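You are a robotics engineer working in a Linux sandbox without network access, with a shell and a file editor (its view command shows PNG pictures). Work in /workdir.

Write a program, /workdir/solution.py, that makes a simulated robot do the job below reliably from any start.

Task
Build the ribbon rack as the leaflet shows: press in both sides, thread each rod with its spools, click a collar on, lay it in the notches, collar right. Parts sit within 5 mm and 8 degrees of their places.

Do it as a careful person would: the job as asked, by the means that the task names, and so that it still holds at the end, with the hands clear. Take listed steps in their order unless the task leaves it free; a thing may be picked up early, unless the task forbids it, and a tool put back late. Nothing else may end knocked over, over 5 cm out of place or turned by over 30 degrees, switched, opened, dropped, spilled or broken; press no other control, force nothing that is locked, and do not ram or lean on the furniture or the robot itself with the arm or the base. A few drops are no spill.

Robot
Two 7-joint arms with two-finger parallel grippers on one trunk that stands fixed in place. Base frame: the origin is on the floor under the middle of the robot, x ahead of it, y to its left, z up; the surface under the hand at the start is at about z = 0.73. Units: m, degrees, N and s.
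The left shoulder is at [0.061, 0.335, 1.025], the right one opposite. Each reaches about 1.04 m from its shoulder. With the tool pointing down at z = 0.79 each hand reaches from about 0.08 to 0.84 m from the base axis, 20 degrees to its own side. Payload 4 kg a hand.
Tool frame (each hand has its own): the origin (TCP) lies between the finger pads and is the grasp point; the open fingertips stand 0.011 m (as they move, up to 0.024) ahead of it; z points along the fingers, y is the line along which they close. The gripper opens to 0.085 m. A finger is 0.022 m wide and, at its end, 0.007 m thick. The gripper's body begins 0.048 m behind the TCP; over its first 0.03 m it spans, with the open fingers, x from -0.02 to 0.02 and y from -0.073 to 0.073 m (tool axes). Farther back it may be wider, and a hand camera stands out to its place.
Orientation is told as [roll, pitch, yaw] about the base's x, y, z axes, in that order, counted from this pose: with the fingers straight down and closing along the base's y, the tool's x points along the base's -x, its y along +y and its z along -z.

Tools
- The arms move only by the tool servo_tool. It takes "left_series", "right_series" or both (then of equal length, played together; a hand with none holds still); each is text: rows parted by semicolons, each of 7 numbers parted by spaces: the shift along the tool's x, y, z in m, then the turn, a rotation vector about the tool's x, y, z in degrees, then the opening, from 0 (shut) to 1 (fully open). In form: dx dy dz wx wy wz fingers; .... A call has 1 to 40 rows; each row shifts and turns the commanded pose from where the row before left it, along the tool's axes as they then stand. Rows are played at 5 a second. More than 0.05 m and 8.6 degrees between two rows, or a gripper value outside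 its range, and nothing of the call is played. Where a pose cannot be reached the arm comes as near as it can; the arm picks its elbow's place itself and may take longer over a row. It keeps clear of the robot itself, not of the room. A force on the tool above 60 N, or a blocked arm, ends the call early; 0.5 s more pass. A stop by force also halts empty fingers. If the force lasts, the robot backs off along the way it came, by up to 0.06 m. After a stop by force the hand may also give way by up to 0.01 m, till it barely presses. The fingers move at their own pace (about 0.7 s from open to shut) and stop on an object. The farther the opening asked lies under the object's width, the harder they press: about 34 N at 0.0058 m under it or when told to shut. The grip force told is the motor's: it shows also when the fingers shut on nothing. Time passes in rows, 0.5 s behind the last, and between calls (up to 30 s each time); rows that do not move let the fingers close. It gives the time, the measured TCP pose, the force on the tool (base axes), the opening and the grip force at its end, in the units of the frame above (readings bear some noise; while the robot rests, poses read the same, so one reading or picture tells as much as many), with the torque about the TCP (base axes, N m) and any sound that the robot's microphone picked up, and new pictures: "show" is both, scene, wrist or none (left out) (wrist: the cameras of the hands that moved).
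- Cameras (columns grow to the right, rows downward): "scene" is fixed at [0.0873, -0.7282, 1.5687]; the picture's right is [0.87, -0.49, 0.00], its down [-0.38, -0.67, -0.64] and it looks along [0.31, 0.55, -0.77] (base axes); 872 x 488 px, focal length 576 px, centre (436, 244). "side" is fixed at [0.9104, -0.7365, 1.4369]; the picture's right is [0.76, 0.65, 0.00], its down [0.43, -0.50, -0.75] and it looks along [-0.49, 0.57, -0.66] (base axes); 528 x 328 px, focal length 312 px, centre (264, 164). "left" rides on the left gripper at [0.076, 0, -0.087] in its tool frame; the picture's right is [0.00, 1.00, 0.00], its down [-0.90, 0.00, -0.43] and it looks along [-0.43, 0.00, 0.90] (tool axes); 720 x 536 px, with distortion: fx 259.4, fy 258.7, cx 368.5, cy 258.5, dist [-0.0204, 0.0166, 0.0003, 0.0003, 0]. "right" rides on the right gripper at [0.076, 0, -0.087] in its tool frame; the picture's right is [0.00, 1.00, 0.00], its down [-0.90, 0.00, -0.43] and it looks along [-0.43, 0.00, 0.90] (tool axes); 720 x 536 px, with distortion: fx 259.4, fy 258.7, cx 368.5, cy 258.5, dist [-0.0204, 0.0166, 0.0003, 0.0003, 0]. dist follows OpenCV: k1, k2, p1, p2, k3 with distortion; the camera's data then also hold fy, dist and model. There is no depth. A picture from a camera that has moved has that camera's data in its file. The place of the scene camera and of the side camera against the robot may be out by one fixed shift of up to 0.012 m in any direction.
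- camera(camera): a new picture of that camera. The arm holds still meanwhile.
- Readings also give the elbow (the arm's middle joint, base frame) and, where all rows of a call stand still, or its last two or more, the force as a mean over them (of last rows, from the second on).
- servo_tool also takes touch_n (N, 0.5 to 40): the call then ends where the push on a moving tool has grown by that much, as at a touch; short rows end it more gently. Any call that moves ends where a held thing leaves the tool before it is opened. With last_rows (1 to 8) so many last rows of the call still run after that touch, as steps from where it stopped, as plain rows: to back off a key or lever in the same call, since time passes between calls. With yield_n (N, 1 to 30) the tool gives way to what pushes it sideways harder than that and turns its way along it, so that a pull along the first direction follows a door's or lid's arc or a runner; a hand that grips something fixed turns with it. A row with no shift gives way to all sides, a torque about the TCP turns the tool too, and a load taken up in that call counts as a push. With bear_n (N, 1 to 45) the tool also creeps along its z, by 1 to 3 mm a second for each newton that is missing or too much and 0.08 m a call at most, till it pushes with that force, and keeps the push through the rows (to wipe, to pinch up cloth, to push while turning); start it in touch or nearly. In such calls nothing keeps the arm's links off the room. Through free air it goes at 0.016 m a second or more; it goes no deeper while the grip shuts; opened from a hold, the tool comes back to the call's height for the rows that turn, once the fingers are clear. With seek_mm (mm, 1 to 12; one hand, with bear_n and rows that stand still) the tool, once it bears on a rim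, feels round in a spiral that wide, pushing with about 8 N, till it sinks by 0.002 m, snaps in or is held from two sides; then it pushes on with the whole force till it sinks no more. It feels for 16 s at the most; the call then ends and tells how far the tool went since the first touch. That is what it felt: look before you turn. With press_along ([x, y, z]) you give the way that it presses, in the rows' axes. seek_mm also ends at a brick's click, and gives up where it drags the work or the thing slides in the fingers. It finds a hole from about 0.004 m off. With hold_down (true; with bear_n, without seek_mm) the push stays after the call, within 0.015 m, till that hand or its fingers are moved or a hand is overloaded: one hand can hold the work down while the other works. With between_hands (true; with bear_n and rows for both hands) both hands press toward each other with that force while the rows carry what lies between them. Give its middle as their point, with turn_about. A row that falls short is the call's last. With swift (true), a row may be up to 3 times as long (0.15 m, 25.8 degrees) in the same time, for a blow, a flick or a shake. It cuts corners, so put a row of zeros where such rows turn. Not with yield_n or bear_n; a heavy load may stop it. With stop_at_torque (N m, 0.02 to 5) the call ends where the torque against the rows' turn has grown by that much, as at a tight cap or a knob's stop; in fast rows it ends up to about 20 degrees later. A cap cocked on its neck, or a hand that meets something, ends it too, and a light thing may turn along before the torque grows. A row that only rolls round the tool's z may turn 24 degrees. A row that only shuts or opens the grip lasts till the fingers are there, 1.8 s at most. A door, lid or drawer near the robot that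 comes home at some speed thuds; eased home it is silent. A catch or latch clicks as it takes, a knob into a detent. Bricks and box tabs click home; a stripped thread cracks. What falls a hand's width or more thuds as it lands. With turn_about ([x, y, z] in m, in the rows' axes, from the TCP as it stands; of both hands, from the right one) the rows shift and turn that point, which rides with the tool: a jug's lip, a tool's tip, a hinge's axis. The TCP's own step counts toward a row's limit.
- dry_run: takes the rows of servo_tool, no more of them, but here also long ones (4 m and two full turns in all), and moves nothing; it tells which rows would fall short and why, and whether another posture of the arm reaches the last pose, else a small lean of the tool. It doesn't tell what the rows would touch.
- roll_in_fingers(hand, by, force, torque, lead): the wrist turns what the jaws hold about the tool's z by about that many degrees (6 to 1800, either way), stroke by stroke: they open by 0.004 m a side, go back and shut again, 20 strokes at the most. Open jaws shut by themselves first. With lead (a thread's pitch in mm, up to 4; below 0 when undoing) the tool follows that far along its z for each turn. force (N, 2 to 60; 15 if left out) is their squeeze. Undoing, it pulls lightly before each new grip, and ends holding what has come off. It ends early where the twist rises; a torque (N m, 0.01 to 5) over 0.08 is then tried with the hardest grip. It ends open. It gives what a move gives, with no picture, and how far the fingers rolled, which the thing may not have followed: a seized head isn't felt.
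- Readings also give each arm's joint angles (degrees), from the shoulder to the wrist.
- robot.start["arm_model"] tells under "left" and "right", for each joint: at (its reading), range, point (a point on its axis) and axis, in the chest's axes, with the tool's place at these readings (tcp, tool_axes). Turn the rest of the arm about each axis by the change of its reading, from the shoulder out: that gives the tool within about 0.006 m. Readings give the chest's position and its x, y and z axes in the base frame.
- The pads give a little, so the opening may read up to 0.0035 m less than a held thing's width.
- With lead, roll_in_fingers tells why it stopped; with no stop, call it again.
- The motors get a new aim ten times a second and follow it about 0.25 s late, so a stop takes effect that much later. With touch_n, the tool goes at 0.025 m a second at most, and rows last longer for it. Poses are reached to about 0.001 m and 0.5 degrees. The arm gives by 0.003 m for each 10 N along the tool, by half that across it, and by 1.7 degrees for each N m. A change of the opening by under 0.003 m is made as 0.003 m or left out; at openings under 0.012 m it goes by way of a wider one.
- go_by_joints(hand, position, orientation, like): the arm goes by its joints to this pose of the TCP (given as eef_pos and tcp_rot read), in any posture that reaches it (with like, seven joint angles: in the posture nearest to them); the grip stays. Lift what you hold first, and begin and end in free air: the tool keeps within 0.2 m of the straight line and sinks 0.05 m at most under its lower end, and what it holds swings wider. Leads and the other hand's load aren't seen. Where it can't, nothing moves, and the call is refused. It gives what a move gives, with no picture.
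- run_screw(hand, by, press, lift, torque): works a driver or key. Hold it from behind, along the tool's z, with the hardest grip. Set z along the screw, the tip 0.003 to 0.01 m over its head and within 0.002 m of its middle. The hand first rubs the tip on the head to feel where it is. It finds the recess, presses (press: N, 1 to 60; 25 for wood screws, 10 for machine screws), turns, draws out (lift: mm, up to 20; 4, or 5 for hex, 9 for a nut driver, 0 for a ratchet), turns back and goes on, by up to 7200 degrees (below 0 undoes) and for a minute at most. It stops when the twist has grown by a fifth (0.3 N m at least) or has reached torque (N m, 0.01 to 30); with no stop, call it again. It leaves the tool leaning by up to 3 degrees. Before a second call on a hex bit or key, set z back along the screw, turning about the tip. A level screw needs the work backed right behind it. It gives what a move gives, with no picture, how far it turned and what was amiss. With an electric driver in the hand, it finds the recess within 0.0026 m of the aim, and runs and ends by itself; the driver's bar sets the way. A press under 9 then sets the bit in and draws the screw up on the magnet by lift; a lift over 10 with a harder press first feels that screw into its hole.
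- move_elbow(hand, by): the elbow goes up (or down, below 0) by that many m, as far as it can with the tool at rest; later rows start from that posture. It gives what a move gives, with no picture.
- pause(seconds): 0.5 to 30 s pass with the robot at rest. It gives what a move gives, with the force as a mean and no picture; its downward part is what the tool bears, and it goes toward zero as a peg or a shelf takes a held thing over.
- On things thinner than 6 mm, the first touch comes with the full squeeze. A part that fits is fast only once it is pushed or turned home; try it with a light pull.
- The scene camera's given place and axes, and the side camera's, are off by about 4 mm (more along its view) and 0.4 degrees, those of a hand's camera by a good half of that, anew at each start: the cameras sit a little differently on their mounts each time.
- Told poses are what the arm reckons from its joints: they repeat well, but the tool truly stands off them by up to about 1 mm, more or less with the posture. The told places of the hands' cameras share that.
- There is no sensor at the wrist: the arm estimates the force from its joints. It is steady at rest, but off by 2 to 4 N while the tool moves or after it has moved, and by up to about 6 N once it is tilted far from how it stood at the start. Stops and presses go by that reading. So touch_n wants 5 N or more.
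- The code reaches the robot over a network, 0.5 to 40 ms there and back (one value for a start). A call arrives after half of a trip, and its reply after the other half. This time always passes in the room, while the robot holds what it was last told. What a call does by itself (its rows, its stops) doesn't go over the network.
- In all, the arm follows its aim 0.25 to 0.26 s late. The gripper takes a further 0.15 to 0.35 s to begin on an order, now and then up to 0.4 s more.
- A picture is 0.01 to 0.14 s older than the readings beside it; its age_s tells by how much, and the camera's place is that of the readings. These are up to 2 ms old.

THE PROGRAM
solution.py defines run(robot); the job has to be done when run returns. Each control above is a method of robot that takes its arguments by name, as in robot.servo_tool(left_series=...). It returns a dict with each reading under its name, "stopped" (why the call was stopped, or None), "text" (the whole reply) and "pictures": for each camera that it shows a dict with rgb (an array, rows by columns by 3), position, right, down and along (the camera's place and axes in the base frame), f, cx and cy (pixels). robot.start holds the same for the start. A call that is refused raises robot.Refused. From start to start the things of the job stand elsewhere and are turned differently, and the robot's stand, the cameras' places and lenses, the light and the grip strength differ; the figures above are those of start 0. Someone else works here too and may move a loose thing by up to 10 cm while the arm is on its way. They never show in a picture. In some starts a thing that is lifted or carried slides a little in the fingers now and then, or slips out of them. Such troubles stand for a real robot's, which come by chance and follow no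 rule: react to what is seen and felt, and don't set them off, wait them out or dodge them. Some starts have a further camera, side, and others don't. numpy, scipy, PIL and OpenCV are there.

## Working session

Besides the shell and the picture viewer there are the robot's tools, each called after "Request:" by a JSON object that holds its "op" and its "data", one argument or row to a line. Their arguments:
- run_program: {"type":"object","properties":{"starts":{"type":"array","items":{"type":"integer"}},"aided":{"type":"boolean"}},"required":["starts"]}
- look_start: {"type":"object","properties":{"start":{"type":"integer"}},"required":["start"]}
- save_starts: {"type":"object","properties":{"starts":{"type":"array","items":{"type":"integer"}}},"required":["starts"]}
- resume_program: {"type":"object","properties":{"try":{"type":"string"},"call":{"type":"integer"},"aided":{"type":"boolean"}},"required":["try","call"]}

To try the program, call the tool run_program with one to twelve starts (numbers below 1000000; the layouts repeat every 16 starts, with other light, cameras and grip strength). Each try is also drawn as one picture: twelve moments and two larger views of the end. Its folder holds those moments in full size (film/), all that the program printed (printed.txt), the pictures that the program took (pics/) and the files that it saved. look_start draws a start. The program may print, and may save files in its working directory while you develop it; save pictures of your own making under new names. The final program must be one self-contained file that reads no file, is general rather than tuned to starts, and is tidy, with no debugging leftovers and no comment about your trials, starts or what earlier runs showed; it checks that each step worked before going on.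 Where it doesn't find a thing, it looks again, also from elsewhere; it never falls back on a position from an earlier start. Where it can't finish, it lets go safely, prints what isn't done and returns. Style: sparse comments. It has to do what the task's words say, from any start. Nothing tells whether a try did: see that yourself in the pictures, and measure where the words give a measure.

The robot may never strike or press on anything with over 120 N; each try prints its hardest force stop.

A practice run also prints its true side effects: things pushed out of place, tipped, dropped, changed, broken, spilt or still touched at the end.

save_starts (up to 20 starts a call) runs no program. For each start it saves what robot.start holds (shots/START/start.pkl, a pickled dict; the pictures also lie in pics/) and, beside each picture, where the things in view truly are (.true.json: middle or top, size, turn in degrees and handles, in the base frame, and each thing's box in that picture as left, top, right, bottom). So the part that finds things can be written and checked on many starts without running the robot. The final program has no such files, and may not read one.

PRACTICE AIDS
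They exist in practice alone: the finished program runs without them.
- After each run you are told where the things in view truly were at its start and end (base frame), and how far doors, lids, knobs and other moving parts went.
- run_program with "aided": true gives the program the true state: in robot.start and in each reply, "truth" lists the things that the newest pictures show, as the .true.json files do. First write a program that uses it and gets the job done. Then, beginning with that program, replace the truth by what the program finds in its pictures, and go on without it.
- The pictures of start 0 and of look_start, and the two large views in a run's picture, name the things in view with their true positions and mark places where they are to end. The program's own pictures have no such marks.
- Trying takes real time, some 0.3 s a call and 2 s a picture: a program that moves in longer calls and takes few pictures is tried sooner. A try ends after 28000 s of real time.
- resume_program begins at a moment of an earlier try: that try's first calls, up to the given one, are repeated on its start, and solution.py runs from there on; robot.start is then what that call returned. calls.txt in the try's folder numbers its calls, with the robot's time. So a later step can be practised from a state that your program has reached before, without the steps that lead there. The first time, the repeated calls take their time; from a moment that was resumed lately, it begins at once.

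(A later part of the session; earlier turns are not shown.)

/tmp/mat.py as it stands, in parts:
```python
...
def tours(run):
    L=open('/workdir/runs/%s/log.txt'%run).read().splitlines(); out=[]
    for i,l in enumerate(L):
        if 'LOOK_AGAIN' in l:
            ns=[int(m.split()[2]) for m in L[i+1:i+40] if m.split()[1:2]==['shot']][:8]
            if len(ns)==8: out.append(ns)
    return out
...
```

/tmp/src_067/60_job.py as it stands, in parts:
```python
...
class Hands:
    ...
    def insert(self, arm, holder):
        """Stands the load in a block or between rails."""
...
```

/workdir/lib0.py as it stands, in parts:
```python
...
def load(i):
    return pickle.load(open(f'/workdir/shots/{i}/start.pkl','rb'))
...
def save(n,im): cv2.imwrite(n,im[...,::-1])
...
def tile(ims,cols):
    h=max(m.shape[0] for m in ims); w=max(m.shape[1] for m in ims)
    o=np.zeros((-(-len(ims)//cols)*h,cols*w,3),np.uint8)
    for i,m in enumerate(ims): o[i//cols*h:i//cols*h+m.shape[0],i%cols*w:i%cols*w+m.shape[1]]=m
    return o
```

```bash
cd /workdir; cat > /tmp/t.py <<'EOF'
import pickle,sys,numpy as np,cv2
from PIL import Image
sys.path.insert(0,'/workdir')
from lib0 import tile,save
ims=[]
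for d,i,F in pickle.load(open('/tmp/tours.pkl','rb')):
    if (d[-3:],i) in (('186',79),('192',80)):
        C=[l.split() for l in open(d+'/calls.txt')]; cam=[j for j,c in enumerate(C) if c[3]=='camera']
        for k in (i-6,i-5,i-4,i-3,i+8,i+9,i+10,i+11):
            im=np.array(Image.open(F[k][:-4]+'png').convert('RGB')); im=cv2.resize(im,None,fx=.68,fy=.68,interpolation=cv2.INTER_AREA)
            cv2.putText(im,'%s:%d'%(d[-3:],k),(4,20),0,0.7,(255,255,0),2); ims.append(im)
        for k in range(i-6,i):
            print(d[-3:],k,' '.join(c[3][0]+'%.1f'%(float(c[1])-float(p[1])) for p,c in zip(C[cam[k-1]:cam[k]],C[cam[k-1]+1:cam[k]+1])))
save('/workdir/v/x.png',tile(ims,4))
EOF
python3 /tmp/t.py
```

```text
186 73 s2.0 s2.3 s2.2 s2.2 d0.0 s4.0 c0.0
186 74 s2.4 s2.1 s1.7 s1.6 s1.5 c0.0
186 75 s1.3 d0.0 s1.9 s2.3 s1.2 s1.1 s1.1 s1.1 s1.2 s1.1 s1.1 s1.2 s1.5 d5.8 s4.6 d0.0 s4.8 c0.0
186 76 s2.0 s2.5 s2.1 s2.1 d0.1 s8.5 s4.8 c0.0
186 77 d3.0 s6.4 c0.1
186 78 s4.3 s2.2 s1.7 s1.3 s1.8 c0.0
192 74 d0.5 s2.6 c0.0
192 75 s1.9 s2.6 s2.0 s2.1 d0.1 s2.5 c0.0
192 76 s2.4 s2.1 s1.7 s1.7 s1.5 c0.0
192 77 s1.3 d0.0 s1.9 s2.3 s1.1 s1.1 s1.1 s1.2 s1.1 s1.1 s1.1 s1.2 s1.5 d5.9 s4.6 d0.0 s4.5 c0.0
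192 78 s2.0 s2.3 s2.1 s2.1 d0.1 s2.5 c0.0
192 79 s4.3 s2.1 s1.7 s1.7 s1.8 c0.0
```

View /workdir/v/x.png

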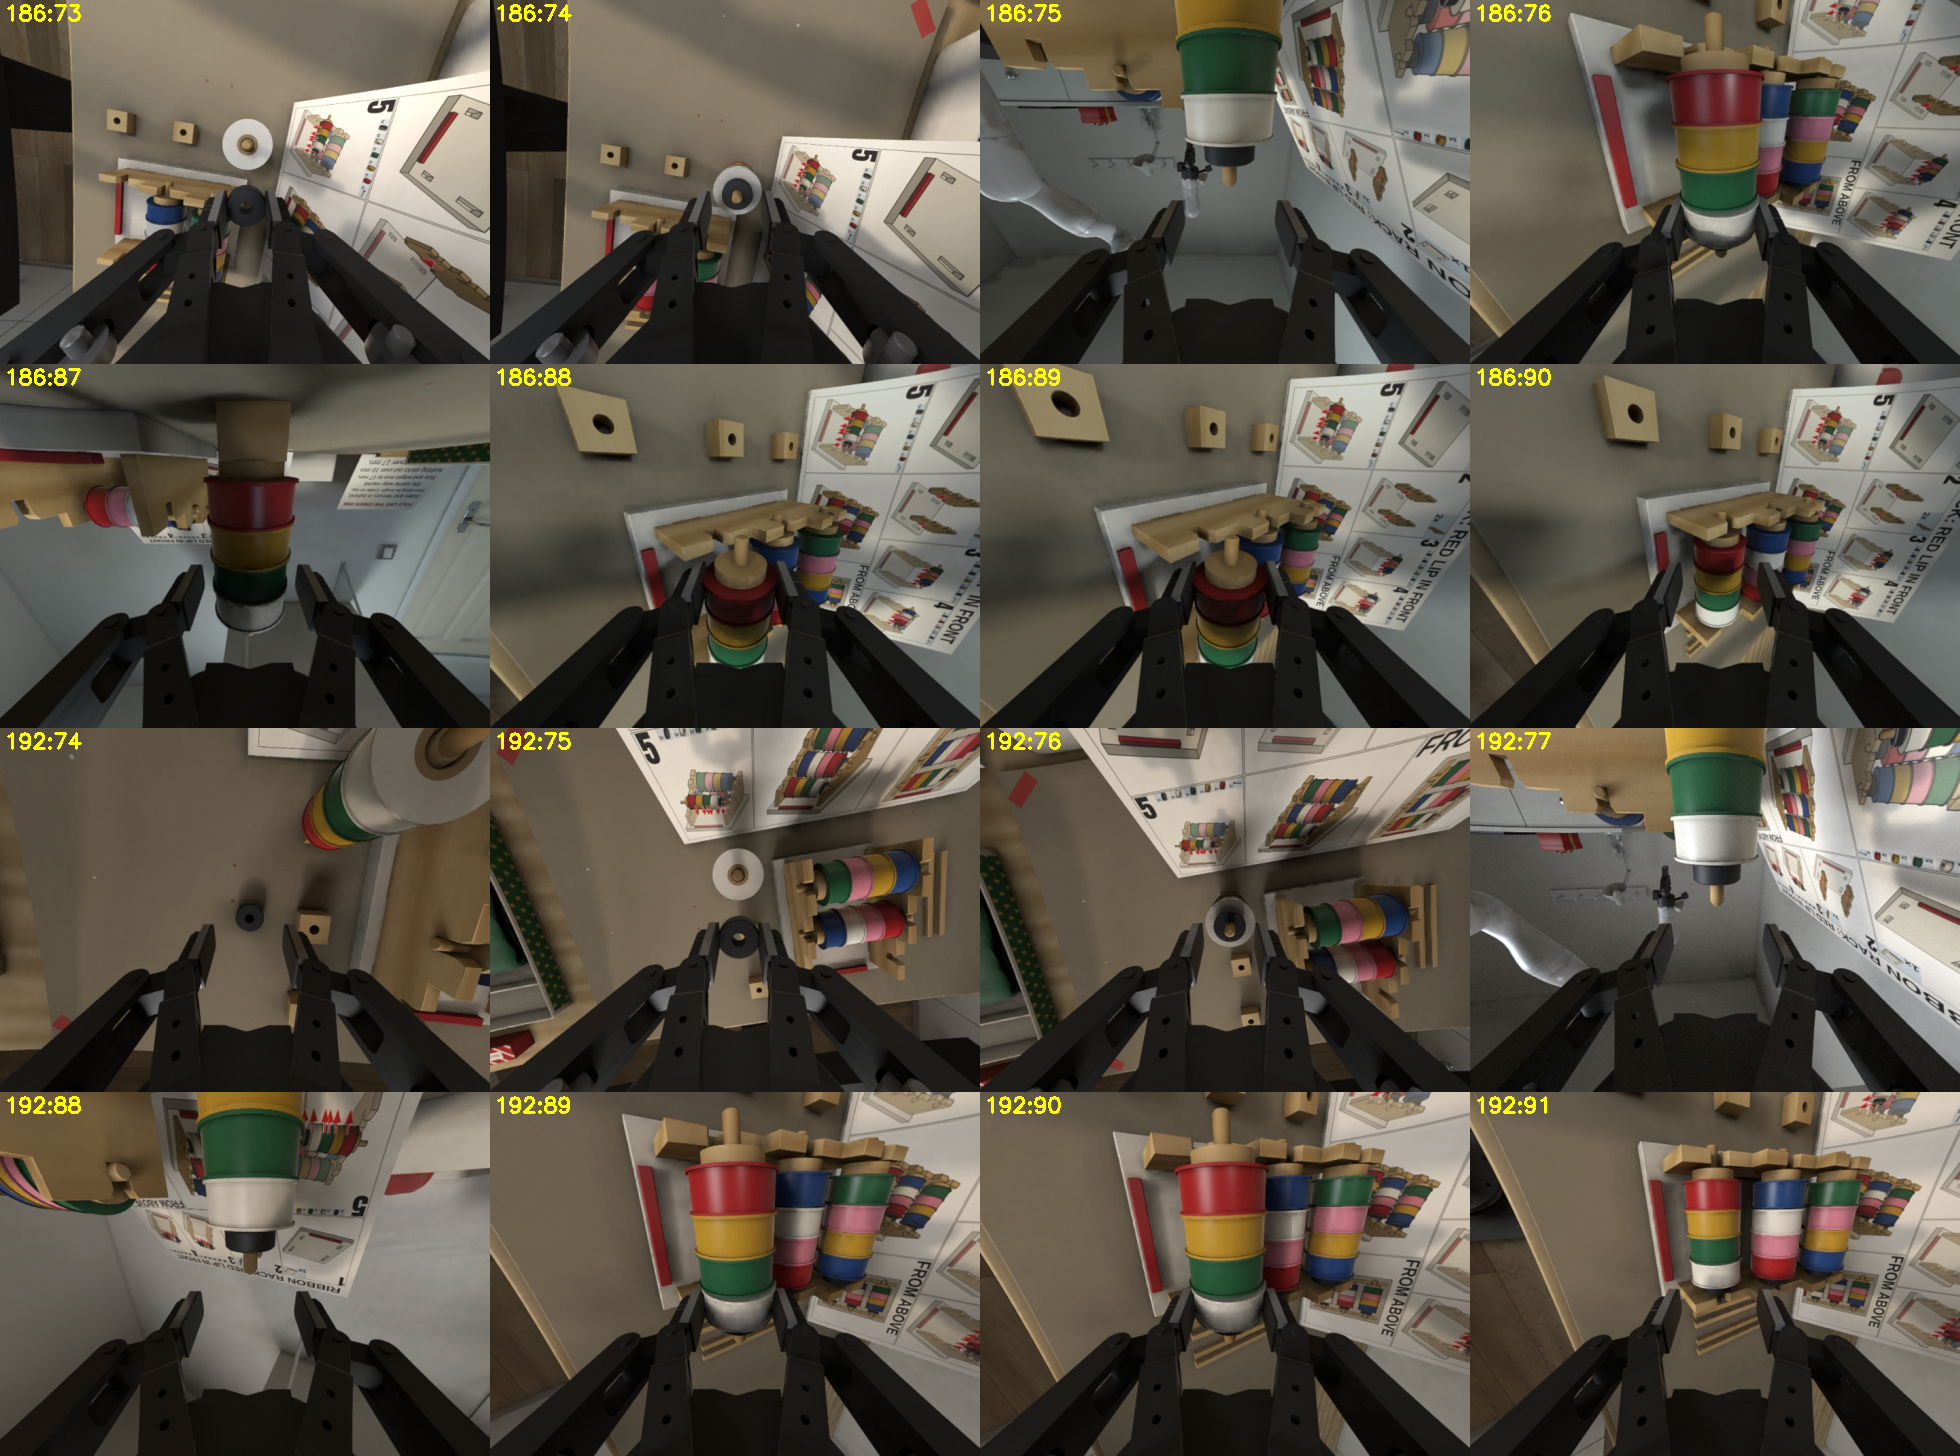

